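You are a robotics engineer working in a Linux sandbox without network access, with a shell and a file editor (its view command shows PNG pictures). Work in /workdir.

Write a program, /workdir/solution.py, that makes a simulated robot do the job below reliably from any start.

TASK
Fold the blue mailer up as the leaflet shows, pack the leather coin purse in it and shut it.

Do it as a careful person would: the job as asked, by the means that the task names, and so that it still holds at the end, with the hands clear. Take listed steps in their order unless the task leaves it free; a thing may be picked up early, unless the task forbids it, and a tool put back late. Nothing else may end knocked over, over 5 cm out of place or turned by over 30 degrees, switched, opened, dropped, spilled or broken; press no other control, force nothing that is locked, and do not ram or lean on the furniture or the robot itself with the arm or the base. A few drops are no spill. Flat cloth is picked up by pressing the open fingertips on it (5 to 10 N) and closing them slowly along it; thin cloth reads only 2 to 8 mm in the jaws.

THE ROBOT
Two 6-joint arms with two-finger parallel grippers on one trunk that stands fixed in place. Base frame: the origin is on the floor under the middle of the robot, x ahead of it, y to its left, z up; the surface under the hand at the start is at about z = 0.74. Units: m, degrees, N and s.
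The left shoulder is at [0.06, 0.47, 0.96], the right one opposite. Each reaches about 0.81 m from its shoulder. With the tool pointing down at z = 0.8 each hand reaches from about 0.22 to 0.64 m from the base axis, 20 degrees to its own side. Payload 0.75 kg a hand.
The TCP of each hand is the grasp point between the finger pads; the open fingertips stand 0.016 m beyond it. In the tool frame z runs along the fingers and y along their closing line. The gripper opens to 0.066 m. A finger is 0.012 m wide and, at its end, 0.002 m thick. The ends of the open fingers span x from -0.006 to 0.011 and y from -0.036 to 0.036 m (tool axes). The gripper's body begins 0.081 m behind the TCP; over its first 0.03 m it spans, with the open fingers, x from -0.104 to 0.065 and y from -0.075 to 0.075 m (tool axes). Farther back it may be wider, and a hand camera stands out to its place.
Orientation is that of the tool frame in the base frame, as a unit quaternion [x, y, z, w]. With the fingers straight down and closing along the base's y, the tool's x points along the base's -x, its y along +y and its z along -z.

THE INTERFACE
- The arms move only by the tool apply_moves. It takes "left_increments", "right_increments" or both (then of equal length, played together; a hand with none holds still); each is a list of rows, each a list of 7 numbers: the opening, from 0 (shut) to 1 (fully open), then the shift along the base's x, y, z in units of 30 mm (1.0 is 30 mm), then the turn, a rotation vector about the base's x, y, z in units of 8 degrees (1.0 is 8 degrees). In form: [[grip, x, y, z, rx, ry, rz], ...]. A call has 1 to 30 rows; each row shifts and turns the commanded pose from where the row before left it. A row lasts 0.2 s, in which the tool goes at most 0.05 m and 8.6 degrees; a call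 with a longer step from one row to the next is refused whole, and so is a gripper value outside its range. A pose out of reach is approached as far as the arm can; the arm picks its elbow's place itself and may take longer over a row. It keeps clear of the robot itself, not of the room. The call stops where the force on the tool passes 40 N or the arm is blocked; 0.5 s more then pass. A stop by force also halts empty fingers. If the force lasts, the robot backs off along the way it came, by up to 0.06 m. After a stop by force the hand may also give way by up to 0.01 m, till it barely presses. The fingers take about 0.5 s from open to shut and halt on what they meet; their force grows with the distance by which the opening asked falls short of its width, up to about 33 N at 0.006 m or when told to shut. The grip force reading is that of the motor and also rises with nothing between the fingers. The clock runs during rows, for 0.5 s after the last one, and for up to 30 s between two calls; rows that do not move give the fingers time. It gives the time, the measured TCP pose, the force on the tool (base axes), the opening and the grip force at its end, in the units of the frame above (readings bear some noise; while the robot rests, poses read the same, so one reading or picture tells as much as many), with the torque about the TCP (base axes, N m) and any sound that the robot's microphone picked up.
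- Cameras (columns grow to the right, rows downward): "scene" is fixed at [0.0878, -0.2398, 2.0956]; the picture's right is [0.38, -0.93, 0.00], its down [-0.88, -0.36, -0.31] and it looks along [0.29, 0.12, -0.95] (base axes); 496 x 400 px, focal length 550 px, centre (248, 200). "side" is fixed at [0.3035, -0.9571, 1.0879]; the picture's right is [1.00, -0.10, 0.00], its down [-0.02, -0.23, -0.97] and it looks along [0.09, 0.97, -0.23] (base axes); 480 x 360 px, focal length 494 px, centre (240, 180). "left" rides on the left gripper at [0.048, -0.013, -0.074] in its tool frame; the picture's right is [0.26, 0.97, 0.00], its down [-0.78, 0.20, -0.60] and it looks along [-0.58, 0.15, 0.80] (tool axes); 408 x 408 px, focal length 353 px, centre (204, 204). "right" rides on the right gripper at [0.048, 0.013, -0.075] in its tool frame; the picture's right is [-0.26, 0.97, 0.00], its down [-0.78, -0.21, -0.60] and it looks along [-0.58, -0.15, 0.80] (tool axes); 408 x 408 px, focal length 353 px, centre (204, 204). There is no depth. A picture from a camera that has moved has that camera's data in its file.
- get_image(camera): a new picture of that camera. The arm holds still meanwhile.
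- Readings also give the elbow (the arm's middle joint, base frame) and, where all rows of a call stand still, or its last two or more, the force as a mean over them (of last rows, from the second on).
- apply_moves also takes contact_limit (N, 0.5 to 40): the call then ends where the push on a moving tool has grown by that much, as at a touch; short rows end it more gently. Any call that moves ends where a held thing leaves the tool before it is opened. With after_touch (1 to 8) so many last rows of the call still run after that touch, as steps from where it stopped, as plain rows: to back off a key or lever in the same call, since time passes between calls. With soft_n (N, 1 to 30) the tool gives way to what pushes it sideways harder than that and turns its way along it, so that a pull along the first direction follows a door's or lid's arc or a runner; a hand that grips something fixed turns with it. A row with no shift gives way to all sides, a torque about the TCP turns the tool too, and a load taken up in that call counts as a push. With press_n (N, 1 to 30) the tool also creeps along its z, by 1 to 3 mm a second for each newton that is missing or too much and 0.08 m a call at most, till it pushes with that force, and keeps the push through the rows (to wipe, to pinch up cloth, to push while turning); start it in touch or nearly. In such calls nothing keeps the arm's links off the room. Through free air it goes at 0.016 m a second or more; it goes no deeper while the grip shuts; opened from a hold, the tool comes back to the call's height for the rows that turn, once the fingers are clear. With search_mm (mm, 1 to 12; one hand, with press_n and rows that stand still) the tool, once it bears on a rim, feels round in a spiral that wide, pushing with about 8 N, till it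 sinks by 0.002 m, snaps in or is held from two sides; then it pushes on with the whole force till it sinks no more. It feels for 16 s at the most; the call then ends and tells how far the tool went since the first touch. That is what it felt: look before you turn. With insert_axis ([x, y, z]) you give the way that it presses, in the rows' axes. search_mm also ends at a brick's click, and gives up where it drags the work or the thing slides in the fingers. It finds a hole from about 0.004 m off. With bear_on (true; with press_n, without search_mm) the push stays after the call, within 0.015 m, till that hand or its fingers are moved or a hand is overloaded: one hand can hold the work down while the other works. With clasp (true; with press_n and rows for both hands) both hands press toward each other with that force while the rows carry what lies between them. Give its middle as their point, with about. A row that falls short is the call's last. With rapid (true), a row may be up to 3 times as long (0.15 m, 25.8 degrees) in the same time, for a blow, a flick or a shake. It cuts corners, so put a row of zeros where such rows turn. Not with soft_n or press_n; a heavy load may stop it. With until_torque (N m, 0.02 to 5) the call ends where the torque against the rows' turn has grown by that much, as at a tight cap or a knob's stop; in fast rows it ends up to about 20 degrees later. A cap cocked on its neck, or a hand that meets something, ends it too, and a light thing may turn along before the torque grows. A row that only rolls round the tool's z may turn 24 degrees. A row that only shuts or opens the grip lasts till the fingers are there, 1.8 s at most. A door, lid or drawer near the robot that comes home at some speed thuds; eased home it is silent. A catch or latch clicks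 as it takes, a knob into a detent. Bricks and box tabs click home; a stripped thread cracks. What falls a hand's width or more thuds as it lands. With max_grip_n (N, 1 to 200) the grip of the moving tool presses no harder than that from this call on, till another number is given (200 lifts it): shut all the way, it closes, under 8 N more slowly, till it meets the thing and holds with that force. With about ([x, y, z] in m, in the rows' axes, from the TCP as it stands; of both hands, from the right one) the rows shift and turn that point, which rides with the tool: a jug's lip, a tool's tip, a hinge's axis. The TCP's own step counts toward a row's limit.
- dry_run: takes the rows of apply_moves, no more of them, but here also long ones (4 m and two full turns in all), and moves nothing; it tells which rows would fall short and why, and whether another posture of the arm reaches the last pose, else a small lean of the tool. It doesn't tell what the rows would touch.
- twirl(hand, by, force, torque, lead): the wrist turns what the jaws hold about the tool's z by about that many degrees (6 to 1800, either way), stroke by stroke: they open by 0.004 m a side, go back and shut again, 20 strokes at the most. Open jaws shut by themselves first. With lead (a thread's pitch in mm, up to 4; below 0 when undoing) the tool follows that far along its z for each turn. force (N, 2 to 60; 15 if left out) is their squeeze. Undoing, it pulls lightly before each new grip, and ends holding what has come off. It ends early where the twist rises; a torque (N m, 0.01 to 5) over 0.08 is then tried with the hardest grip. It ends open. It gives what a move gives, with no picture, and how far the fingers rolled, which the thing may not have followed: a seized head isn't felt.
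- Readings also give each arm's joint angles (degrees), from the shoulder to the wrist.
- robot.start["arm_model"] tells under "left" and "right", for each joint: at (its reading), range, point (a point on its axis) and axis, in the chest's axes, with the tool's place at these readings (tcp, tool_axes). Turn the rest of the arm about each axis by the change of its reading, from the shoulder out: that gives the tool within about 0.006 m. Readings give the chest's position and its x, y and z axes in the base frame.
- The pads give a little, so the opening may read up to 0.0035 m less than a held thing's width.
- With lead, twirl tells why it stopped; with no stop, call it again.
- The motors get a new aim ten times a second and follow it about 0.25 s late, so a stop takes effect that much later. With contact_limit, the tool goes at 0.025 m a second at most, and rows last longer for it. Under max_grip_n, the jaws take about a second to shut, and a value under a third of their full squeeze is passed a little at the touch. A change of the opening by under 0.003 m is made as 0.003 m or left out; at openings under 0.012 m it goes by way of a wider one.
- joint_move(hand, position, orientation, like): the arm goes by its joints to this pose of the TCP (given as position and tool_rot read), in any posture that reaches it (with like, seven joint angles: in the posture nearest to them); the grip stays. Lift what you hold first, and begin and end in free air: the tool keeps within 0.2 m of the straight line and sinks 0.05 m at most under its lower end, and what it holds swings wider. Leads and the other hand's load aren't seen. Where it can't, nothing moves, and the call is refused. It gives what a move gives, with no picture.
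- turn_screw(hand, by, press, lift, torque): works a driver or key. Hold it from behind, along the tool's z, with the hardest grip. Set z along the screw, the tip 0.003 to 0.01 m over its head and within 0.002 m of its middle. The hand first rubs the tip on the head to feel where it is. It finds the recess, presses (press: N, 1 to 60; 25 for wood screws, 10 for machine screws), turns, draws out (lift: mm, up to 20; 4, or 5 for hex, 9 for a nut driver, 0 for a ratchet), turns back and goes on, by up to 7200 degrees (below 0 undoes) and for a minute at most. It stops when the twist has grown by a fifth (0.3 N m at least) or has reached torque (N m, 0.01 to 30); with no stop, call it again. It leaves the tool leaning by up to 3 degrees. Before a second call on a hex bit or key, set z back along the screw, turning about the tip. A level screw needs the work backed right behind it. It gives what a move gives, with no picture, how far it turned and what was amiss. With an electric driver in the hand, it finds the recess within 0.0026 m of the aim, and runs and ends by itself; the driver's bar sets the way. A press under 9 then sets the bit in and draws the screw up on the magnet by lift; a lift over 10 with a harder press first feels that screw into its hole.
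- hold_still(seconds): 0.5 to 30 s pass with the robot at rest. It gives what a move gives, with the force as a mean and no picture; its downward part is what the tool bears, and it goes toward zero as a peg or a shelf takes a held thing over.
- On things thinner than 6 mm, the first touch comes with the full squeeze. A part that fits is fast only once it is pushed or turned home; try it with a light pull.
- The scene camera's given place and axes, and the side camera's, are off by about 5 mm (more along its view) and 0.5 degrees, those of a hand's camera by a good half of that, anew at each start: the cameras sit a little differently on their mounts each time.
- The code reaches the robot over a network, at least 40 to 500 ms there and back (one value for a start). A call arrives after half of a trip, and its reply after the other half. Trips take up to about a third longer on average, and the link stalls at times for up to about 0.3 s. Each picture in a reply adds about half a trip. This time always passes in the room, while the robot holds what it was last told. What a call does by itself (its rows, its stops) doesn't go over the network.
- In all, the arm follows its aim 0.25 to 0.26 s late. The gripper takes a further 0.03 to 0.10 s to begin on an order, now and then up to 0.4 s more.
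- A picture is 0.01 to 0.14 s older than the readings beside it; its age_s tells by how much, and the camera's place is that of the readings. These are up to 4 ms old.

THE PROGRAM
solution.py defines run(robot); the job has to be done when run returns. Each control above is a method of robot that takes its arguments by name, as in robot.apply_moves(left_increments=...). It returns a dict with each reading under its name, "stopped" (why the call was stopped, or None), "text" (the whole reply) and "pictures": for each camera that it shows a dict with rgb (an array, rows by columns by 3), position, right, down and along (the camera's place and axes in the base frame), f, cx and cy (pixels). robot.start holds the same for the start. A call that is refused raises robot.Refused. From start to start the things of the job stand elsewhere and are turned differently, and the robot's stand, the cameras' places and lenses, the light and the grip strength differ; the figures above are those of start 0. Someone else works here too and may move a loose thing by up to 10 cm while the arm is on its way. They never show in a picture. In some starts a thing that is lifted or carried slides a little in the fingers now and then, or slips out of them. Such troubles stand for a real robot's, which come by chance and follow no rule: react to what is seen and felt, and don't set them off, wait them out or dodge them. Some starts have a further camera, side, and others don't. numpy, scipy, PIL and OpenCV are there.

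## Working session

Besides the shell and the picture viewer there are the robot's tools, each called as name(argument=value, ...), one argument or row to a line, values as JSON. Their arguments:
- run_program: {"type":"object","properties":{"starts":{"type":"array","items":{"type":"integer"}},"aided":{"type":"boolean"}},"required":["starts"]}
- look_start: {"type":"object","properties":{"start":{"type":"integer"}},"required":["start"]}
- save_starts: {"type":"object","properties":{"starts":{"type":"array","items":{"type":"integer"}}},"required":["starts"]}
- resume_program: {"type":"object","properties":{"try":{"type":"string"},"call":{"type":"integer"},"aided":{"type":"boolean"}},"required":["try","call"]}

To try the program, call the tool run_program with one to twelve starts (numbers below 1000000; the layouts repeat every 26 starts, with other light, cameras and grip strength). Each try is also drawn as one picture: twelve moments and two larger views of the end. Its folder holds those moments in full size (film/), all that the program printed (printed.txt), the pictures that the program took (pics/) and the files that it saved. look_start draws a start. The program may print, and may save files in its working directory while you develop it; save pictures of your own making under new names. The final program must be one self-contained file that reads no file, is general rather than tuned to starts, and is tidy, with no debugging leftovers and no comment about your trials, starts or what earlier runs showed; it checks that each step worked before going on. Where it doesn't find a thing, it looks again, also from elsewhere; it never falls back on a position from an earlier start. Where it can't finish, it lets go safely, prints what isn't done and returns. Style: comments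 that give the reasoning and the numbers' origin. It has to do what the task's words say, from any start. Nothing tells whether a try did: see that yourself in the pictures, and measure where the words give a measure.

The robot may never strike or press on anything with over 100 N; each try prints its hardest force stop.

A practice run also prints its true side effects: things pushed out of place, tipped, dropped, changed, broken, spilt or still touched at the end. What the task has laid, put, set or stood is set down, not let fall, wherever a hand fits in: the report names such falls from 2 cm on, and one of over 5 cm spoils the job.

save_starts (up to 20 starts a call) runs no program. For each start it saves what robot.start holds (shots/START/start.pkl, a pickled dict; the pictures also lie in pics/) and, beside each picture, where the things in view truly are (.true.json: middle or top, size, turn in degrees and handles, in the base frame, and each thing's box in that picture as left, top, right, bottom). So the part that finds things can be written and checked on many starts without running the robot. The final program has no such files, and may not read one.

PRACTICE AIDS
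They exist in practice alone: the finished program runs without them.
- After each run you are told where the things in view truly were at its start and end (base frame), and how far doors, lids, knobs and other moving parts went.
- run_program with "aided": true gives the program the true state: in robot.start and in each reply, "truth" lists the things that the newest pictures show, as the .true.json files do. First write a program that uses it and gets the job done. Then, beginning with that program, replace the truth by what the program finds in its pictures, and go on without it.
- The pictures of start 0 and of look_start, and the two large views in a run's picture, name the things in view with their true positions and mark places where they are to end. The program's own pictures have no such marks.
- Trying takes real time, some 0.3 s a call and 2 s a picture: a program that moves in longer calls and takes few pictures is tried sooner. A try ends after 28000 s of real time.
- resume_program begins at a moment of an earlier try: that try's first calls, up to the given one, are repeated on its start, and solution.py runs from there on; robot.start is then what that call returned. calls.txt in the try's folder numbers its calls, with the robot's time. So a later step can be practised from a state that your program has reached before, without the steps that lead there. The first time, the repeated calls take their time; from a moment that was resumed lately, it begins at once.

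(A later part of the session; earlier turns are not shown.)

```bash
cd /workdir; wc -l src/*; cat src/e_steps.py
```

```text
    13 src/0_head.py
   287 src/a_arm.py
   132 src/b_model.py
   427 src/c_vision.py
   258 src/d_moves.py
    77 src/dev.py
    61 src/dev2.py
   774 src/e_steps.py
    15 src/z_main.py
  2044 total


# ---------------------------------------------------------------- the job
ATTEMPTS = 6                         # for each step
PARK = np.array([500.0, -340.0])     # where the purse waits: clear of the work, well within the right arm's reach
PURSE_GRIP = 41.0                    # told this, the jaws read 45 on the soft, 50 mm purse; empty ones get there


def rest_angle(most):
    """Card springs back. A crease is elastic up to 13 degrees; held farther for some seconds, it keeps
    about 0.62 of the rest. So a wall has to go to some 145 degrees to stay nearly upright."""
    return 0.62 * (most - 13)


class Job(Bench):
    """The steps. Places are given on the blank's outlines (see make_panels). A hand's lean is what keeps
    its wide body off the card and the other hand while its wrist stays bent."""

    def __init__(self, robot):
        super().__init__(robot)
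        self.places = ()                               # where the mailer has to lie for the steps
        self.clicked = dict.fromkeys(HANDS, False)     # whether the tab of that side was heard to lock

    # -------- holding and moving the mailer
    def held_by(self, hand):
        """Taking hold shifts the mailer by a few mm; if it is much more, the hand has missed."""
        self.holder = hand
        self.note("hold", hand)
        if self.look() > 14:
            raise Failed("the mailer moved as it was taken hold of")

    def hold(self, hand, u, v, lean, roll=0):
        """Pin the card to the table with the shut fingertips; 24 N keep it from slipping under the 4 to 6 N
        of a fold. Near the robot's plate the hand leans away from it."""
        for towards in (0, -10, -20, -30):
            R = self.tilt(hand, lean, towards, roll)
            if hand_cloud(self.at(hand, u, v, 1), R, 0)[:, 0].min() > PLATE[0]:
                break
        self.go(**{hand: (self.at(hand, u, v, 20), R, 0)})
        self.rig.move(step=4, **{hand: [(self.at(hand, u, v, 1),)]})
        self.arm[hand].push = -24 * UP
        self.rig.move(**{hand: [self.arm[hand].goal()]})
        self.held_by(hand)

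    def pinch(self, hand, p, R, gap, depth):
        """Slide the open fingers over a flap, along their own length, and shut them on its 2 mm."""
        self.go(**{hand: (p - depth * R[:, 2], R, gap)})
        self.rig.move(wait=1, **{hand: [(p, R, gap)]})
        self.rig.move(wait=4, **{hand: [(p, R, 0)]})
        if not 0.6 < self.arm[hand].width < 4:
            raise Failed(f"the {hand} fingers did not shut on the card")

    def unpinch(self, hand, gap=36, depth=55):
        """The push ends before the jaws open, or the soft arm would lunge."""
        p, R = self.arm[hand].goal()
        self.rig.move(wait=3, **{hand: [(p, R, 0, np.zeros(3)), (p, R, gap)]})
        self.rig.move(**{hand: [(p - depth * R[:, 2],)]})
        if hand == self.holder:
            self.holder = None

    def hold_front(self, hand, force=12):
        """Hold the box by its front wall, between the notch and the ear, and press it to the table."""
        p, R = self.at(hand, 31, -51.2, 29), self.tilt(hand, 46)
        self.pinch(hand, p, R, 36, 55)
        self.rig.move(**{hand: [(p, R, 0, -force * UP)]})
        self.held_by(hand)

    def hold_back(self, hand):
        """Hold the box by the foot of its lid, and draw the back wall upright, which takes about 3 N."""
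        s, slope = SIDE[hand], self.m.fold["back"] + self.m.fold["lid"]

        def foot(back):
            folds = {"back": back, "lid": slope - back}
            frame = self.m.frame("lid", folds)[0]
            return self.m.at(s * 56, 113, 0, "lid", folds), axes(frame @ (-s * sind(42), -cosd(42), 0), s * frame[:, 0])

        self.pinch(hand, *foot(self.m.fold["back"]), 36, 85)
        forward = -self.m.frame()[0][:, 1]
        self.rig.move(step=2, **{hand: [(*foot(self.m.fold["back"] + 2), 0, forward - 16 * UP),
                                        (*foot(89), 0, 2.5 * forward - 16 * UP)]})
        self.m.fold.update(back=89, lid=slope - 89)
        self.loose |= {"back", "lid"}
        self.held_by(hand)

    def bring(self, x, y):
        """Square the mailer up to the robot at a place where both arms can work on it."""
        for _ in range(4):
            if np.hypot(self.m.x - x, self.m.y - y) < 20 and abs(self.m.yaw + 90) < 6:
                return
            start = np.array([self.m.x, self.m.y, self.m.yaw])
            way = [Mailer(*pose) for pose in np.linspace(start, (x, y, -90), 6)]
            if all(self.m.fold[h + " outer"] < 12 for h in HANDS):
                self.slide(way)
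            else:
                self.tow(way)
            self.m.x, self.m.y, self.m.yaw = x, y, -90
            self.look()
        raise Failed("the mailer would not be moved")

    def slide(self, way):
        """Drag the blank with a fingertip of each hand on it, as far apart as both can reach. The pads
        grip the card better than the table does."""
        spots = [(155, -15), (150, 30), (110, 10), (60, 0)]
        if self.m.fold["back"] < 3:
            spots += [(100, 160), (50, 130)]
        raised = self.m.cloud()
        raised = raised[raised[:, 2] > TABLE + 30]
        paths = {}
        for hand, arm in self.arm.items():
            for (u, v), lean in product(spots, ((8, 0), (22, 0), (36, 0), (36, 20))):
                path = [(m.at(SIDE[hand] * u, v, 0), leaning(m.yaw, hand, *lean, 90)) for m in way]
                if clearance(raised, path[0][0] + 12 * UP, path[0][1], 0) > 10 and all(
                        arm.reaches(p, R, 15) and clearance(self.leaflet, p + 30 * UP, R, 0) > 20 for p, R in path):
                    paths[hand] = path
                    break
            else:
                raise Failed(f"the {hand} hand does not reach the blank")
        self.go(**{h: (path[0][0] + 60 * UP, path[0][1], 0) for h, path in paths.items()})
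        self.rig.move(**{h: [(path[0][0] + 11 * UP,)] for h, path in paths.items()})
        self.rig.move(step=3, **{h: path[:1] for h, path in paths.items()})
        for hand, path in paths.items():
            # Along the way goes the table's friction, 0.4 of the push down.
            self.arm[hand].push = -11 * UP + 4.5 * unit(path[-1][0] - path[0][0])
        self.rig.move(step=10, **paths)
        for hand in HANDS:
            self.note("slid", hand)
            self.arm[hand].push = np.zeros(3)
        self.rig.move(**{h: [arm.goal(), (arm.goal()[0] + 60 * UP,)] for h, arm in self.arm.items()})

    def tow(self, way):
        """With its side flaps up, the box is drawn along by its front wall."""
        hand = "left" if self.m.y > 0 else "right"
        self.hold_front(hand, 0)
        stops = [(m.at(SIDE[hand] * 31, -51.2, 28), leaning(m.yaw, hand, 46)) for m in way[1:]]
        self.rig.move(step=10, **{hand: stops})
        self.unpinch(hand)

    # -------- the purse
    def draw_purse(self):
        """Draw a purse that lies too far for an upright hand nearer, with a fingertip on its top."""
        arm, top = self.arm["right"], np.array([*self.purse[:2], TABLE + 22])
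        back = unit((arm.points[0] - top) * (1, 1, 0))

        def leant(lean):
            return axes(-sind(lean) * back - cosd(lean) * UP, back)

        lean = next((a for a in range(15, 61, 5) if arm.reaches(top + 40 * UP, leant(a), 10)), None)
        if lean is None or self.at_box(top):
            raise Failed("the purse is out of reach")
        self.go(right=(top + 40 * UP, leant(lean), 0))
        self.rig.move(step=5, right=[(top,), (top, None, 0, -6 * UP)])
        self.rig.move(step=8, right=[(top + 75 * back, leant(lean - 12), 0, 3 * back - 6 * UP)])
        self.note("drawn", "right")
        self.rise("right", (0, 0, 0), (0, 0, 40))

    def take_purse(self):
        """Grip the purse across its width, with the fingertips 10 mm off the table. Returns where they are."""
        rig, arm = self.rig, self.arm["right"]
        self.find_purse()
        for _ in range(ATTEMPTS):
            x, y, yaw = self.purse
            p, yaw = np.array([x, y, TABLE + 10]), yaw % 180 - 180
            R, gap = axes(-UP, (cosd(yaw), sind(yaw), 0)), 60 if self.at_box(p) else OPEN
            if not arm.reaches(p + 50 * UP, R):
                self.draw_purse()
                self.find_purse()
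                continue
            self.go(right=(p + 50 * UP, R, gap))
            # A last look from right above: the purse may have been moved meanwhile, and the jaws have
            # only 8 mm to spare on each side of it.
            seen = self.spot_purse("right", p, 30)
            if seen is None or np.linalg.norm(seen[:2] - p[:2]) > 15 or abs(sind(seen[2] - yaw)) > 0.15:
                if self.at_box(p):
                    self.look()
                self.find_purse()
                continue
            p += R[:, 1] * ((seen[:2] - p[:2]) @ R[:2, 1])
            rig.move(step=10, right=[(p + 35 * UP,), (p,)])
            rig.move(wait=5, right=[(p, R, PURSE_GRIP)])
            self.note("purse", "right")
            if self.has_purse():
                return p
            rig.move(wait=2, right=[(p, R, gap)])
            rig.move(right=[(p + 60 * UP,)])
            self.find_purse()
        raise Failed("the purse could not be gripped")

    def has_purse(self):
        return PURSE_GRIP + 2 < self.arm["right"].width < 56

    def carry(self, stops, step=20):
        try:
            self.rig.move(step=step, carrying=True, right=stops)
        except Failed:
            if self.has_purse():
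                # Lower it onto whatever is below, so that it does not fall when the hand lets go.
                self.rig.move(step=5, touch=10, right=[((*self.arm["right"].pose()[0][:2], TABLE + 10),)])
            raise
        if not self.has_purse():
            raise Failed("the purse slipped")

    def park_purse(self):
        """The blank needs the middle of the table. The purse travels 7 mm up, so that a slip is no fall."""
        p = self.take_purse()
        down, R = np.array([*PARK, p[2]]), axes(-UP, (0, -1, 0))
        self.carry([(p + 7 * UP,), (down + 7 * UP, R), (down,)])
        self.rig.move(wait=2, right=[(down, R, OPEN)])
        self.rig.move(right=[(down + 60 * UP,)])
        self.purse = np.array([*PARK, -90])

    def pack(self):
        rig, p = self.rig, self.take_purse()
        # The purse has only about 25 mm of room all round in the box, so that has to be where it was.
        if self.update([self.view("scene"), self.view("left")]) > 15:
            raise Failed("the mailer was moved")
        # The hand leans 3 degrees away from the lid and keeps 15 mm forward till it is down between the walls.
        R = turn(np.radians(3) * self.m.frame()[0][:, 0]) @ self.tilt("right", 0)

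        def stop(u, v, z, gap=PURSE_GRIP):
            return self.at("right", u, v, z), R, gap

        if self.at_box(p):
            self.carry([(p + 63 * UP,), stop(0, -15, 73)])
        else:
            # The purse is lifted only beside the box, and only to 14 mm over its walls.
            self.carry([(p + 8 * UP,), stop(185, -15, 18)])
            self.carry([stop(165, -15, 73), stop(0, -15, 73)])
        self.note("over", "right")
        self.carry([stop(0, -8, 60), stop(0, 2, 35), stop(0, 2, 13)], 8)
        self.note("in", "right")
        # It rests on the floor now. Opened wider than 55 mm, the fingers' backs would meet the walls.
        rig.move(wait=3, right=[stop(0, 2, 13, 55)])
        rig.move(step=8, right=[stop(0, 2, 35, 55), stop(0, -12, 70, 55), stop(60, -20, 100, 55)])
        self.note("out", "right")
        self.purse = np.array([self.m.x, self.m.y, self.m.yaw])

    def packed(self):
        """Whether the purse lies on the box's floor, clear of where the wings come down, 75 mm to each side."""
        for camera in ("scene", "right"):
            seen = self.spot_purse(camera, (self.m.x, self.m.y), 110)
            if seen is not None:
                self.purse = seen
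                corners = PURSE @ turn(UP * np.radians(seen[2] - self.m.yaw)).T
                return (np.abs(corners[:, :2] + self.in_box(seen)) < (73, 53)).all()
        return False

    # -------- front and back walls
    def scoop(self, inward, lean_to, lean, roll, gap):
        """A hand whose outer pad faces inward, tipped up by roll, and where that pad's lowest corner is.
        With the jaws shut, the back of a fingertip stands in for the pad."""
        along = np.cross(inward, UP)
        R = turn(np.radians(roll) * along)
        along = along * np.sign(along @ self.m.frame()[0] @ (*lean_to, 0))
        R = R @ axes(-sind(lean) * along - cosd(lean) * UP, along)
        return R, 5 * R[:, 0] + (-gap / 2 if gap else 2) * R[:, 1] * np.sign(R[:, 1] @ inward)

    def swung(self, hinge, angle, bends):
        """The folds with this crease at an angle. bends: softer creases farther out, which give way
        first, and by how much at the most."""
        turned = angle - self.m.fold[hinge]
        return {hinge: angle, **{name: self.m.fold[name] + np.clip(turned, 0, most) for name, most in bends.items()}}

    def peel(self, hand, hinge, panel, edge, inward, lean_to, lean, top, bends, release=True):
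        """Raise a flap that lies low, by friction: a pad is pressed against its edge with 5 N and takes it up.
        Once the flap is steep it rests against the pad by itself, and the push eases off."""
        rig, arm, m = self.rig, self.arm[hand], self.m
        rest, flat_inward = m.fold[hinge], unit((*inward, 0))
        inward = m.frame()[0] @ flat_inward
        R, corner = self.scoop(inward, lean_to, lean, 5, OPEN)
        height = m.at(*edge, -1, panel)[2] - TABLE
        outside = m.at(*edge, -1, panel) - 5 * inward - corner
        self.loose |= {hinge, panel, *bends}
        self.go(**{hand: (outside + 25 * UP, R, OPEN)})
        rig.move(step=8, **{hand: [(outside + 8 * UP,)]})
        # The edge is only 2 mm high, so the table has to tell how low the fingertip really is.
        rig.move(step=3, **{hand: [(outside - min(height + 3, 12) * UP,)]})
        sink = (arm.pose()[0] - outside)[2] * UP

        def stop(angle, load, off=0.0):
            folds = self.swung(hinge, angle, bends)
            radial = m.frame(panel, folds)[0] @ flat_inward
            return m.at(*edge, -1, panel, folds) + 1.6 * radial - off * inward + sink - corner, R, OPEN, load * radial

        def load(angle):
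            return np.interp(angle, (24, 44), (5, 0))

        # The pad clings to the table, and slides up to the edge only as the push down fades.
        pushes = [6 * inward - (height < 6) * down * UP for down in (8, 8, 6, 4, 2, 0, 0, -1, -1)]
        rig.move(**{hand: [(stop(rest, 0)[0], R, OPEN, push) for push in pushes]})
        self.note("engaged", hand)
        angles = rest + np.r_[0.5, 1, 2, 3:24:1.5, 24:90:3]      # slowest where the hold is weakest
< truncated lines 302-505 >
...54, 30, 25)], [(61, 24, 23)]):
            rig.move(step=5, **{hand: [straddle(*p) for p in part]})
            self.note("down", hand)

    def on_side(self, hand, u, z, gap, down=0):
        """An upright hand with its jaws across the side wall, near the tab."""
        return self.at(hand, u, -14, z), self.tilt(hand, 0, 0, -90), gap, -down * UP

    def draw_tab(self, hand):
        """Pinch the rolled wall low down, which brings the tab over its slot, then let a light grip
        slide down the wall to draw the tab in. The finished wall's middle is at u = 83."""
        rig, stop = self.rig, partial(self.on_side, hand)
        rig.move(step=5, **{hand: [stop(77, 15, 21)]})
        self.note("low", hand)
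        rig.move(wait=3, **{hand: [stop(83, 15, 0)]})
        # The wall is up to 1 mm thicker than it reads in a squeeze, and the jaws press with 5.5 N for each mm
        # that they fall short: this asks for about 10 N. They ignore an order within 0.5 mm of their reading.
        light = self.arm[hand].width - 0.8
        rig.move(wait=7, **{hand: [stop(83, 15, light)]})
        self.note("light", hand)
        rig.move(step=3, wait=2, **{hand: [stop(83, 6, light, 14)]})
        self.note("slid", hand)
        rig.move(wait=2, **{hand: [stop(83, 8, light), stop(83, 8, 22)]})
        rig.move(**{hand: [stop(83, 70, 22)]})
        self.m.fold.update({f"{hand} {name}": 90 for name in ("outer", "top", "inner")})

    def press_side(self, hand, force):
        """Press on the wall's top, which is 49 mm high."""
        stop = partial(self.on_side, hand)
        self.go(**{hand: stop(83, 66, 3)})
        self.rig.move(step=3, wait=3, **{hand: [stop(83, 50, 3), stop(83, 49, 3, force)]})
        self.note("pressed", hand)
        self.rig.move(**{hand: [stop(83, 75, 3)]})

    def side_wall(self, hand):
        """Roll a side wall and press its top till the tab has clicked home. Till one side is locked the back
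        wall leans outward and lifts its ears into the way, so the other hand holds it upright."""
        other, outer, clicks = OTHER[hand], hand + " outer", self.rig.clicks

        def standing():
            """With its tab out of the slot, the wall springs back to about 50 degrees."""
            return self.m.fold[outer] >= 82

        (self.hold_front if self.m.firm else self.hold_back)(other)
        try:
            if not standing():
                self.roll_side(hand)
                self.draw_tab(hand)
                if self.rig.clicks == clicks:
                    self.look()
            for force in (18, 26):      # catches take up to about 25 N
                if standing():
                    self.press_side(hand, force)
                if self.rig.clicks > clicks:
                    break
        finally:
            self.clicked[hand] |= self.rig.clicks > clicks
        self.unpinch(other, depth=55 if self.m.firm else 85)
        self.loose |= {outer} if self.m.firm else {outer, "back", "lid"}
        self.look()
        if self.clicked[hand] and standing():
            self.m.firm |= {hinge for hinge in self.m.fold if hinge.startswith(hand) and "wing" not in hinge}
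            if other + " outer" in self.m.firm:
                self.m.firm |= {"front", "back"}
            self.m.fold.update(dict.fromkeys(self.m.firm, 90.0))

    # -------- the lid
    def bend_by_tuck(self, gap, bent, rest):
        """Take the tuck flap by its end, hold the lid and the flap at the angles bent, and let go at rest."""
        def stop(lid, tuck):
            folds = {"lid": lid, "tuck": tuck}
            frame = self.m.frame("tuck", folds)[0]
            return self.m.at(54, 222, 0, "tuck", folds), axes(frame @ (-cosd(15), -sind(15), 0), frame[:, 1])

        self.hold_front("left")
        start = self.m.fold["lid"], self.m.fold["tuck"]
        self.pinch("right", *stop(*start), gap, 50)
        self.rig.move(step=10, right=[stop(*angles) for angles in np.linspace(start, bent, 19)[1:]])
        self.rig.robot.hold_still(seconds=15)
        self.note("bent", "right")
        self.rig.move(step=10, right=[stop(*angles) for angles in np.linspace(bent, rest, 9)])
        self.unpinch("right", 20)
        self.m.fold["lid"], self.m.fold["tuck"] = rest
        self.unpinch("left")

    def crease_tuck(self):
        """Held at 130 degrees, the flap rests at about 70, from where a finger can bend it in for shutting."""
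        try:
            self.bend_by_tuck(36, (0, 130), (0, 70))
        finally:
            self.loose |= {"lid", "tuck"}

    def open_lid(self):
        """The hand's rail reaches 75 mm to each side, so the lid has to lean back for the purse to go in."""
        tuck = self.m.fold["tuck"]
        try:
            self.bend_by_tuck(22, (-62, tuck), (-30, tuck))
        finally:
            self.loose |= {"lid"}

    def wing(self, hand):
        """As with an ear, one finger sweeps the wing round, and the jaws then squeeze it towards the lid.
        It goes to 160 degrees, since it has to rest at over 90 to come down inside the side wall."""
        self.hold_front(OTHER[hand])
        m, rig, s, panel = self.m, self.rig, SIDE[hand], hand + " wing"

        def stop(angle, off=0.0, gap=None):
            radius = np.interp(angle, (70, 115, 160), (30, 27, 42))
            v, lean = (np.interp(angle, (70, 150), ends) for ends in ((142, 156), (62, 72)))
            # The lid is soft: it gives way by up to 15 degrees while the wing is pushed.
            folds = {panel: angle, "lid": m.fold["lid"] + np.interp(angle, (0, 15, 60, 95, 120), (0, 15, 14, 5, 2))}
            frame = m.frame("lid", folds)[0]
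            pad = m.at(s * (77.1 + radius), v, -1, panel, folds) + off * frame[:, 2]
            pad += 3 * s * sind(min(angle, 90)) * frame[:, 0]
            gap = gap or self.sweeping_gap(angle, radius)
            return pad - gap / 2 * frame[:, 2], axes(frame @ (-s * sind(lean), -cosd(lean), 0), s * frame[:, 0]), gap

        rest = m.fold[panel]
        first, R, gap = stop(rest, -18 - 0.8 * np.interp(rest, (0, 15, 60), (0, 15, 0)))
        self.loose |= {panel, "lid"}
        self.go(**{hand: (first - 25 * R[:, 2], R, gap)})
        rig.move(step=8, **{hand: [(first,)] + [stop(a) for a in np.arange(rest, 46, 10)]})
        self.note("half", hand)
        rig.move(step=8, **{hand: [stop(a) for a in np.arange(55, 86, 10)]})
        self.note("swept", hand)
        rig.move(step=8, wait=1, **{hand: [stop(a) for a in (90, 90, 105, 120, 135, 150, 160)]})
        self.note("squeezed", hand)
        rig.robot.hold_still(seconds=12)
        # A pad that draws back over the wing would drag it open like a pawl, so it first lifts clear.
        rig.move(step=5, wait=2, **{hand: [stop(160, off, off + 16 + off / 4) for off in (10, 20, 30, 40)]})
        self.note("lifted", hand)
        p, R = self.arm[hand].goal()
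        rig.move(**{hand: [(p - 75 * R[:, 2],)]})
        m.fold[panel] = 93
        self.unpinch(OTHER[hand])

    def hold_rim(self):
        """Pin the box by the top of its left wall, the one place that the closing lid leaves free."""
        R, rim = self.tilt("left", 29), self.at("left", 88, -28, 49)
        self.go(left=(rim + 19 * UP, R, 0))
        self.rig.move(step=4, left=[(rim,)])
        self.rig.move(left=[(rim, R, 0, -16 * UP)])
        self.held_by("left")

    def shut(self):
        """Push the lid over, bend the tuck flap in between the fingers, lead it behind the front wall, press."""
        for hand in HANDS:
            if self.m.fold["lid"] < 25 and self.m.fold[hand + " wing"] < 82:
                self.wing(hand)
                self.look()
        self.hold_rim()
        self.loose |= {"lid", "tuck"}
        m, rig = self.m, self.rig
        B = m.frame()[0]

        def jaws(rear, roll, gap, push):
            """The hand comes from the right, with its rear fingertip here; that tip's edge is 4 mm lower."""
            tip = turn(np.radians(roll) * B[:, 0])
            return rear + tip @ (4 * UP - gap / 2 * B[:, 1]), tip @ self.tilt("right", 58), gap, B @ push

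        def on_lid(lid, gap, off=0.0, down=0.0):
            """The rear fingertip lies on the lid, 22 mm behind the tuck's crease."""
            slope = max(lid, 0)
            rear = m.at(25, 198.4, -1 - off, "lid", {"lid": lid}) + 22 * B @ (0, sind(slope), -cosd(slope))
            return jaws(rear, 0, gap, (0, 0, -down))

        def on_corner(lid, tuck, reach=21):
            """The front fingertip lies on the tuck flap, the rear one on the lid. The flap takes up to 4 N."""
            folds, roll = {"lid": lid, "tuck": tuck}, np.interp(tuck, (65, 112), (0, 15))
            front = m.at(25, 198.4 + reach, -1, "tuck", folds)
            across, normal = B @ (0, cosd(roll), sind(roll)), m.frame("lid", folds)[0][:, 2]
            gap = (m.at(25, 198.4, -1, "lid", folds) - front) @ normal / (across @ normal)
            return jaws(front + gap * across, roll, gap, (0, roll / 4, -roll / 8))

        rest = min(m.fold["lid"], 55)
        first = on_lid(rest, 62, 8 + max(0, m.fold["lid"] - 55))
        self.go(right=(first[0] - 45 * first[1][:, 2], *first[1:3]))
        rig.move(right=[first])
        rig.move(step=8, right=[on_lid(a, 62) for a in np.arange(rest, max(rest + 1, 52), 4)])
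        self.note("pushed", "right")
        # A wing that stands out comes down on the side wall with the lid at 31 degrees, 25 mm short of here.
        if np.linalg.norm(self.arm["right"].pose()[0] - self.arm["right"].goal()[0]) > 12:
            self.loose |= {"left wing", "right wing"}
            raise Failed("a wing catches on the side wall")
        if rest < 40:
            # A lid that still springs hard would wedge its corner deep into the jaws, so it is first
            # creased: down to 80 degrees, where the flap hangs just clear of the front wall, and back.
            rig.move(step=8, right=[on_lid(a, 62) for a in range(56, 83, 4)])
            rig.robot.hold_still(seconds=6)
            self.note("creased", "right")
            rig.move(step=8, wait=20, right=[on_lid(a, 62) for a in range(76, 51, -4)])
            self.note("back", "right")
        # With the lid at 66 degrees the flap's edge passes the front wall's top; bent to 118, it is well inside.
        rig.move(step=8, wait=2, right=[on_corner(55, a) for a in (65, 65, 80, 95, 108, 118)])
        self.note("cornered", "right")
        rig.move(step=4, right=[on_corner(a, 118) for a in (59, 62, 65, 68)])
        self.note("entering", "right")
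        # The front finger climbs the flap as that sinks behind the wall.
        way = (71, 115, 20), (74, 112, 18), (77, 108, 15), (80, 104, 12)
        rig.move(step=4, right=[on_corner(*stop) for stop in way])
        self.note("entered", "right")
        rig.move(step=5, right=[on_lid(81, 36), on_lid(82, 45), on_lid(85, 50), on_lid(90, 50)])
        self.note("down", "right")
        rig.move(wait=5, right=[on_lid(90, 50, 0, 12)])
        self.note("pressed", "right")
        rig.move(step=5, wait=2, right=[on_lid(90, 50, 30)])
        self.note("off", "right")
        self.m.fold.update(lid=90, tuck=90)
        self.rise("left", (10, 0, 25))

    # -------- the order of the work
    def steps(self):
        """(what it achieves, whether that is so, how to do it, where the mailer has to lie for it).
        Each angle lies some 10 degrees under what the step aims at, and is still enough for the next step.
        A lid whose flap has missed the box springs back to about 50 degrees."""
        def folded(least, *hinges):
            return lambda: all(self.m.fold[hinge] >= least for hinge in hinges)

        def raised(hand):
            return lambda: self.m.at(SIDE[hand] * 185.5, 0, 0, hand + " inner")[2] > TABLE + 62

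        def locked(hand):
            return lambda: hand + " outer" in self.m.firm

        def lid_slope():
            return self.m.fold["back"] + self.m.fold["lid"]

        near, middle, front, far = self.places
        return [
            ("the purse out of the way", lambda: self.find_purse()[1] < PARK[1] + 40, self.park_purse, None),
            ("the lid off the table", lambda: lid_slope() > 20, self.lift_lid, near),
            ("the back wall up", folded(72, "back"), self.back_wall, middle),
            ("the front wall creased", folded(9, "front"), self.crease_front, front),
            ("the front wall half up", folded(28, "front"), self.lift_front, front),
            ("the front wall up", folded(72, "front"), self.front_wall, front),
            *[(f"the {h} ears in", folded(76, h + " front ear", h + " back ear"), partial(self.ears, h), far)
              for h in HANDS],
            *[(f"the {h} wall up", raised(h), partial(self.raise_side, h), far) for h in HANDS],
            *[(f"the {h} wall rolled and locked", locked(h), partial(self.side_wall, h), far) for h in HANDS],
            ("the tuck flap folded", folded(58, "tuck"), self.crease_tuck, far),
            *[(f"the {h} wing folded", folded(85, h + " wing"), partial(self.wing, h), far) for h in HANDS[::-1]],
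            ("the lid wide open", lambda: lid_slope() < 68, self.open_lid, far),
            ("the purse packed", self.packed, self.pack, far),
            ("the lid shut", folded(85, "lid"), self.shut, far),
        ]

    def prepare(self):
        """Gauge the arms, and choose where on the table the work is to lie."""
        def leaflet(y, width):
            return self.leaflet[np.abs(self.leaflet[:, 1] - y) < width, 0].min(initial=np.inf)

        self.survey()
        # The table is known to reach as near as the blank lay. The flat blank has to be near for the left
        # hand to get behind its wing, with its far edge (v = 240) short of the leaflet; the box has to be
        # farther off, for the hands to work at its front clear of the robot's plate.
        edge = self.m.cloud()[:, 0].min()
        x = max(min(320, leaflet(40, 75) - 253), edge + 35)
        y = 40 + max(0, x - 330)
        front, far = max(410, edge + 85), max(min(400, leaflet(0, 240) - 145), edge + 85)
        self.places = (x, y), (max(x, 285), y), (front, 0), (far, 0)
        self.look()

    def achieve(self, name, done, action, place):
        """Work at a step till a fresh look shows that it is done."""
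        for attempt in range(ATTEMPTS + 1):
            try:
                if attempt:
                    self.look()
                if done():
                    return
                if attempt < ATTEMPTS:
                    if place:
                        self.bring(*place)
                    action()
            except (Failed, self.rig.robot.Refused) as mishap:
                print(f"While getting {name}: {mishap}")
                self.note("MISHAP %s" % mishap)
                self.back_off()
                self.loose |= {"front", "back", "lid"} - self.m.firm
        raise Failed(f"{ATTEMPTS} attempts did not get {name}")
```

```bash
cd /workdir; sed -n 300,508p src/e_steps.py
```

```text
        """The left hand folds a flap whose edge is already off the table, with a finger that reaches under
        that edge by overlap. The flap is held at top for dwell seconds, while its crease sets, and is then
        led back to where it rests. load: the force that it takes at its edge."""
        rig, m, bends = self.rig, self.m, bends or {}
        rest = m.fold[hinge]
        inward = -m.frame()[0] @ (*PANELS[hinge][2], 0)
        overlap = min(overlap, m.at(*edge, -1, panel)[2] - TABLE - 1)
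        # The back of a shut finger slopes by 0.47, and looks steeper the more the hand leans.
        wedge = 0 if gap else np.degrees(np.arctan(0.47 / cosd(lean)))

        def stop(angle, off=0.0):
            folds = self.swung(hinge, angle, bends)
            normal, slope = m.frame(panel, folds)[0][:, 2], sum(folds.values())
            roll = np.interp(slope, (50, 80), (20, late_roll))
            R, corner = self.scoop(inward, (-1, 0), lean, roll, gap)
            down = max(slope, 90 - roll + wedge)
            tip = m.at(*edge, -1, panel, folds) + overlap * (cosd(down) * inward - sind(down) * UP)
            push = 0 if off else load * np.clip((angle - rest) / 12, 0, 1)
            direction = unit(normal + 0.5 * cosd(min(slope, 90)) * inward)      # tipped by the pad's friction
            return tip + (0.7 - off) * inward - corner, R, gap, push * direction

        first, R = stop(rest, 7)[:2]
        self.loose |= {hinge, panel, *bends}
        self.go(left=(first - (overlap + 20) * R[:, 2], R, gap))
        rig.move(step=5, left=[(first,), stop(rest)])
        self.note("under", "left")
        rig.move(step=12, left=[stop(a) for a in np.arange(rest + 3, top, 4)] + [stop(top)])
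        self.note("folded", "left")
        rig.robot.hold_still(seconds=dwell)
        self.note("folded", "left")
        back = max(rest, rest_angle(top))
        rig.move(left=[stop(a, 1) for a in np.linspace(top - 5, back, 5)] + [stop(back, 5)])
        p, R = self.arm["left"].goal()
        rig.move(left=[(p - (overlap + 25) * R[:, 2],)])
        m.fold[hinge] = back

    def lift_lid(self):
        """Get the far end of the blank off the table, by the far edge of the left wing. That is taken near
        its root and pushed square to it, since the wing itself is too soft to carry the lid."""
        self.hold("right", -40, -6, 42)
        edge = (-88, 188.9)
        # The first lift only leaves room under the edge for a safer hold in the second.
        tops = (62,) if self.m.at(*edge, -1, "left wing")[2] > TABLE + 7 else (24, 62)
        for top in tops:
            self.peel("left", "back", "left wing", edge, (0.315, -0.949), (-1, 0), 30, top, {"lid": 13})
        self.rise("right", (0, 0, 30))

    def back_wall(self):
        """The lid is the lever. Past about 145 degrees the roots of the ears wedge against the side flaps."""
        self.hold("right", 119, -8, 46)
        self.fold("back", "left wing", (-72, 191.5), lean=40, top=146, overlap=26, gap=0, dwell=20, late_roll=20,
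                  bends={"lid": 12})
        self.rise("right", (0, 0, 20))

    def crease_front(self):
        """The low front wall takes 4 N at its edge, too much to peel. So it is pinned, and the rest of the
        box is tipped up by the lid: after that the wall's edge stays off the table."""
        rig = self.rig
        self.hold("right", 18, -76, 42, -90)
        self.loose |= {"front", "back", "lid"}

        def on_lid(lid):
            frame = self.m.frame("lid", {"lid": lid})[0]
            return self.m.at(-66, 158, 0, "lid", {"lid": lid}), axes(frame @ (sind(65), -cosd(65), 0), frame[:, 0])

        lid = self.m.fold["lid"]
        self.pinch("left", *on_lid(lid), 40, 70)
        self.note("pinched", "left")
        if lid > 4:
            # A lid that hangs over the box would be in the way of the next folds: it is bent back past
            # its elastic range, so that it rests straight.
            rig.move(wait=8, left=[on_lid(-0.7 * lid - 14)])
            self.note("straight", "left")
            rig.move(left=[on_lid(0)])
            self.m.fold["lid"] = 0
        p, R = on_lid(self.m.fold["lid"])
        pivot, axis = self.m.at(0, -51.2, 0), self.m.frame()[0][:, 0]

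        def stop(angle):
            tip = turn(np.radians(angle) * axis)
            return pivot + tip @ (p - pivot), tip @ R

        rig.move(step=10, wait=10, left=[stop(a) for a in np.linspace(4, 40, 10)])
        self.note("tipped", "left")
        # The pin comes off where the crease is at rest, or laying the box down would undo it.
        rig.move(step=10, left=[stop(a) for a in np.linspace(35, 18, 4)])
        self.rise("right", (0, 0, 25), (60, 0, 20))
        rig.move(step=10, left=[stop(a) for a in np.linspace(15, 0, 4)])
        self.unpinch("left", 40, 70)
        self.m.fold["front"] = rest_angle(40)

    def lift_front(self):
        """While the wall is low, the floor has to be pinned close to its crease, or it lifts instead."""
        self.hold("right", 20, -11, 42, -90)
        self.fold("front", "front", (-38, -98.6), lean=15, top=76, overlap=9, gap=40, dwell=3, late_roll=12, load=4)
        self.rise("right", (0, 0, 20))

    def front_wall(self):
        """The wall now swings over the floor, so the pin moves out onto the side flap."""
        self.hold("right", 115, 5, 44)
        self.fold("front", "front", (-30, -98.6), lean=15, top=140, overlap=9, gap=0, dwell=20, late_roll=15, load=4)
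        self.rise("right", (0, 0, 20))

    # -------- ears and side walls
    @staticmethod
    def sweeping_gap(angle, radius):
        """The jaws' gap while a pad sweeps a flap round at this radius. From square on, the other pad
        closes in on the panel that carries the flap: 8 mm off at first, in touch by 135 degrees."""
        return 44 if angle < 88 else max(12, 2.2 + radius * sind(angle) + np.interp(angle, (112, 135), (8, 0)))

    def ear(self, hand, wall):
        """One finger sweeps the ear round, low down, so that the wall hardly leans. From square on the
        other finger backs the wall up and the jaws squeeze the ear towards it, to 150 degrees."""
        m, rig, s, panel = self.m, self.rig, SIDE[hand], f"{hand} {wall} ear"
        behind = 1 if wall == "back" else -1
        B = m.frame()[0]

        def stop(angle, off=0.0):
            radius, z, lean = (np.interp(angle, (70, 150), ends) for ends in ((27, 20), (10, 24), (50, 62)))
            # Even so the wall leans in by some 5 degrees.
            folds = {panel: angle, wall: np.interp(angle, (60, 95), (m.fold[wall], min(90, m.fold[wall] + 5)))}
            pad = m.at(s * (84.2 + radius), behind * (50.2 + z), -1 - off, panel, folds)
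            pad += 3 * s * sind(min(angle, 90)) * B[:, 0]      # the fingertip's corner is 3 mm ahead of its middle
            gap = self.sweeping_gap(angle, radius)
            return pad + behind * gap / 2 * B[:, 1], self.tilt(hand, lean), gap

        rest = m.fold[panel]
        first, R, gap = stop(rest, 18 * cosd(min(rest, 60)))
        self.loose |= {panel, wall}
        self.go(**{hand: (first - 25 * R[:, 2], R, gap)})
        rig.move(step=8, **{hand: [(first,)] + [stop(a) for a in np.arange(rest, 86, 10)]})
        self.note("swept", hand)
        rig.move(step=8, wait=1, **{hand: [stop(a) for a in (90, 90, 105, 120, 135, 150)]})
        self.note("squeezed", hand)
        rig.robot.hold_still(seconds=10)
        self.note("squeezed", hand)
        rig.move(**{hand: [stop(a) for a in (135, 120, 105, 90, 87)] + [stop(85, 12)]})
        p, R = self.arm[hand].goal()
        rig.move(**{hand: [(p - 30 * R[:, 2],)]})
        m.fold[panel] = 90

    def ears(self, hand):
        self.hold_front(OTHER[hand])
        for wall in ("front", "back"):
            if self.m.fold[f"{hand} {wall} ear"] < 76:
                self.ear(hand, wall)
                self.look()
        self.unpinch(OTHER[hand])

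    def finger(self, hand, which, u, z, lean, gap):
        """The pose that has the outer (1) or inner (-1) fingertip at (u, z), with the jaws across the side
        wall. It is 18 mm forward of the middle and not quite square, to keep the hand off the lid."""
        half = which * gap / 2
        tip = self.at(hand, u - half * cosd(lean), -18, z + half * sind(lean))
        return tip, self.tilt(hand, lean, 0, -78), gap, np.zeros(3)

    def raise_side(self, hand):
        """Peel a side flap off the table and push it upright against the ears. The finger's places follow
        the flap's end, which curls inward since the top's two creases are softer than the wall's."""
        rig, s, tip = self.rig, SIDE[hand], partial(self.finger, hand, 1, lean=20, gap=50)
        outer, top, inner = (f"{hand} {name}" for name in ("outer", "top", "inner"))
        edge = (s * 185.5, -18)
        self.hold_front(OTHER[hand])
        self.loose |= {outer, top, inner}
        if self.m.at(*edge, -1, inner)[2] < TABLE + 25:
            # As with the lid, the first lift makes room for the second.
            for angle, release in ((22, True), (16, False)):
                self.peel(hand, outer, inner, edge, (-s, 0), (0, 1), 0, angle, {top: 22, inner: 22}, release)
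        else:
            self.go(**{hand: tip(200, 40)})
            rig.move(step=8, **{hand: [tip(195, 8), tip(174, 14), tip(162, 31)]})
        rig.move(step=8, wait=10, **{hand: [tip(145, 46), tip(122, 58), tip(95, 63), tip(72, 62)]})
        self.note("up", hand)
        rig.move(**{hand: [tip(120, 70), tip(160, 115)]})
        self.m.fold.update({outer: rest_angle(90), top: rest_angle(35)})
        self.unpinch(OTHER[hand])

    def roll_side(self, hand):
        """The inner finger rolls the inner wall over the ears while the outer one backs the wall up."""
        rig, tip = self.rig, partial(self.finger, hand, -1)

        def straddle(u, z, outer_z):
            """The inner fingertip at (u, z), the outer one on the outer wall, which stands at u = 87."""
            return tip(u, z, np.degrees(np.arctan2(z - outer_z, 87 - u)), np.hypot(z - outer_z, 87 - u))

        self.loose |= {f"{hand} {name}" for name in ("outer", "top", "inner")}
        if self.m.fold[hand + " inner"] < 30:
            way = [tip(152, 100, 18, 56), tip(152, 64, 18, 56), tip(100, 66, 24, 50)]
        else:
            # A wall that has sprung open again is curled and low, so the outer finger has to come in lower.
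            way = [tip(84, 88, 27, OPEN), tip(69, 58, 27, OPEN), tip(54, 61, 28, 62)]
        self.go(**{hand: way[0]})
        rig.move(step=10, **{hand: [*way[1:], straddle(48, 61, 39)]})
        self.note("over", hand)
        # An arc of some 35 mm about the wall's top. The pauses between its parts let the soft arm catch up.
        for part in ([(47, 50, 35)], [(49, 40, 30), (54, 30, 25)], [(61, 24, 23)]):
            rig.move(step=5, **{hand: [straddle(*p) for p in part]})
            self.note("down", hand)

    def on_side(self, hand, u, z, gap, down=0):
        """An upright hand with its jaws across the side wall, near the tab."""
        return self.at(hand, u, -14, z), self.tilt(hand, 0, 0, -90), gap, -down * UP

    def draw_tab(self, hand):
        """Pinch the rolled wall low down, which brings the tab over its slot, then let a light grip
        slide down the wall to draw the tab in. The finished wall's middle is at u = 83."""
        rig, stop = self.rig, partial(self.on_side, hand)
        rig.move(step=5, **{hand: [stop(77, 15, 21)]})
        self.note("low", hand)
```

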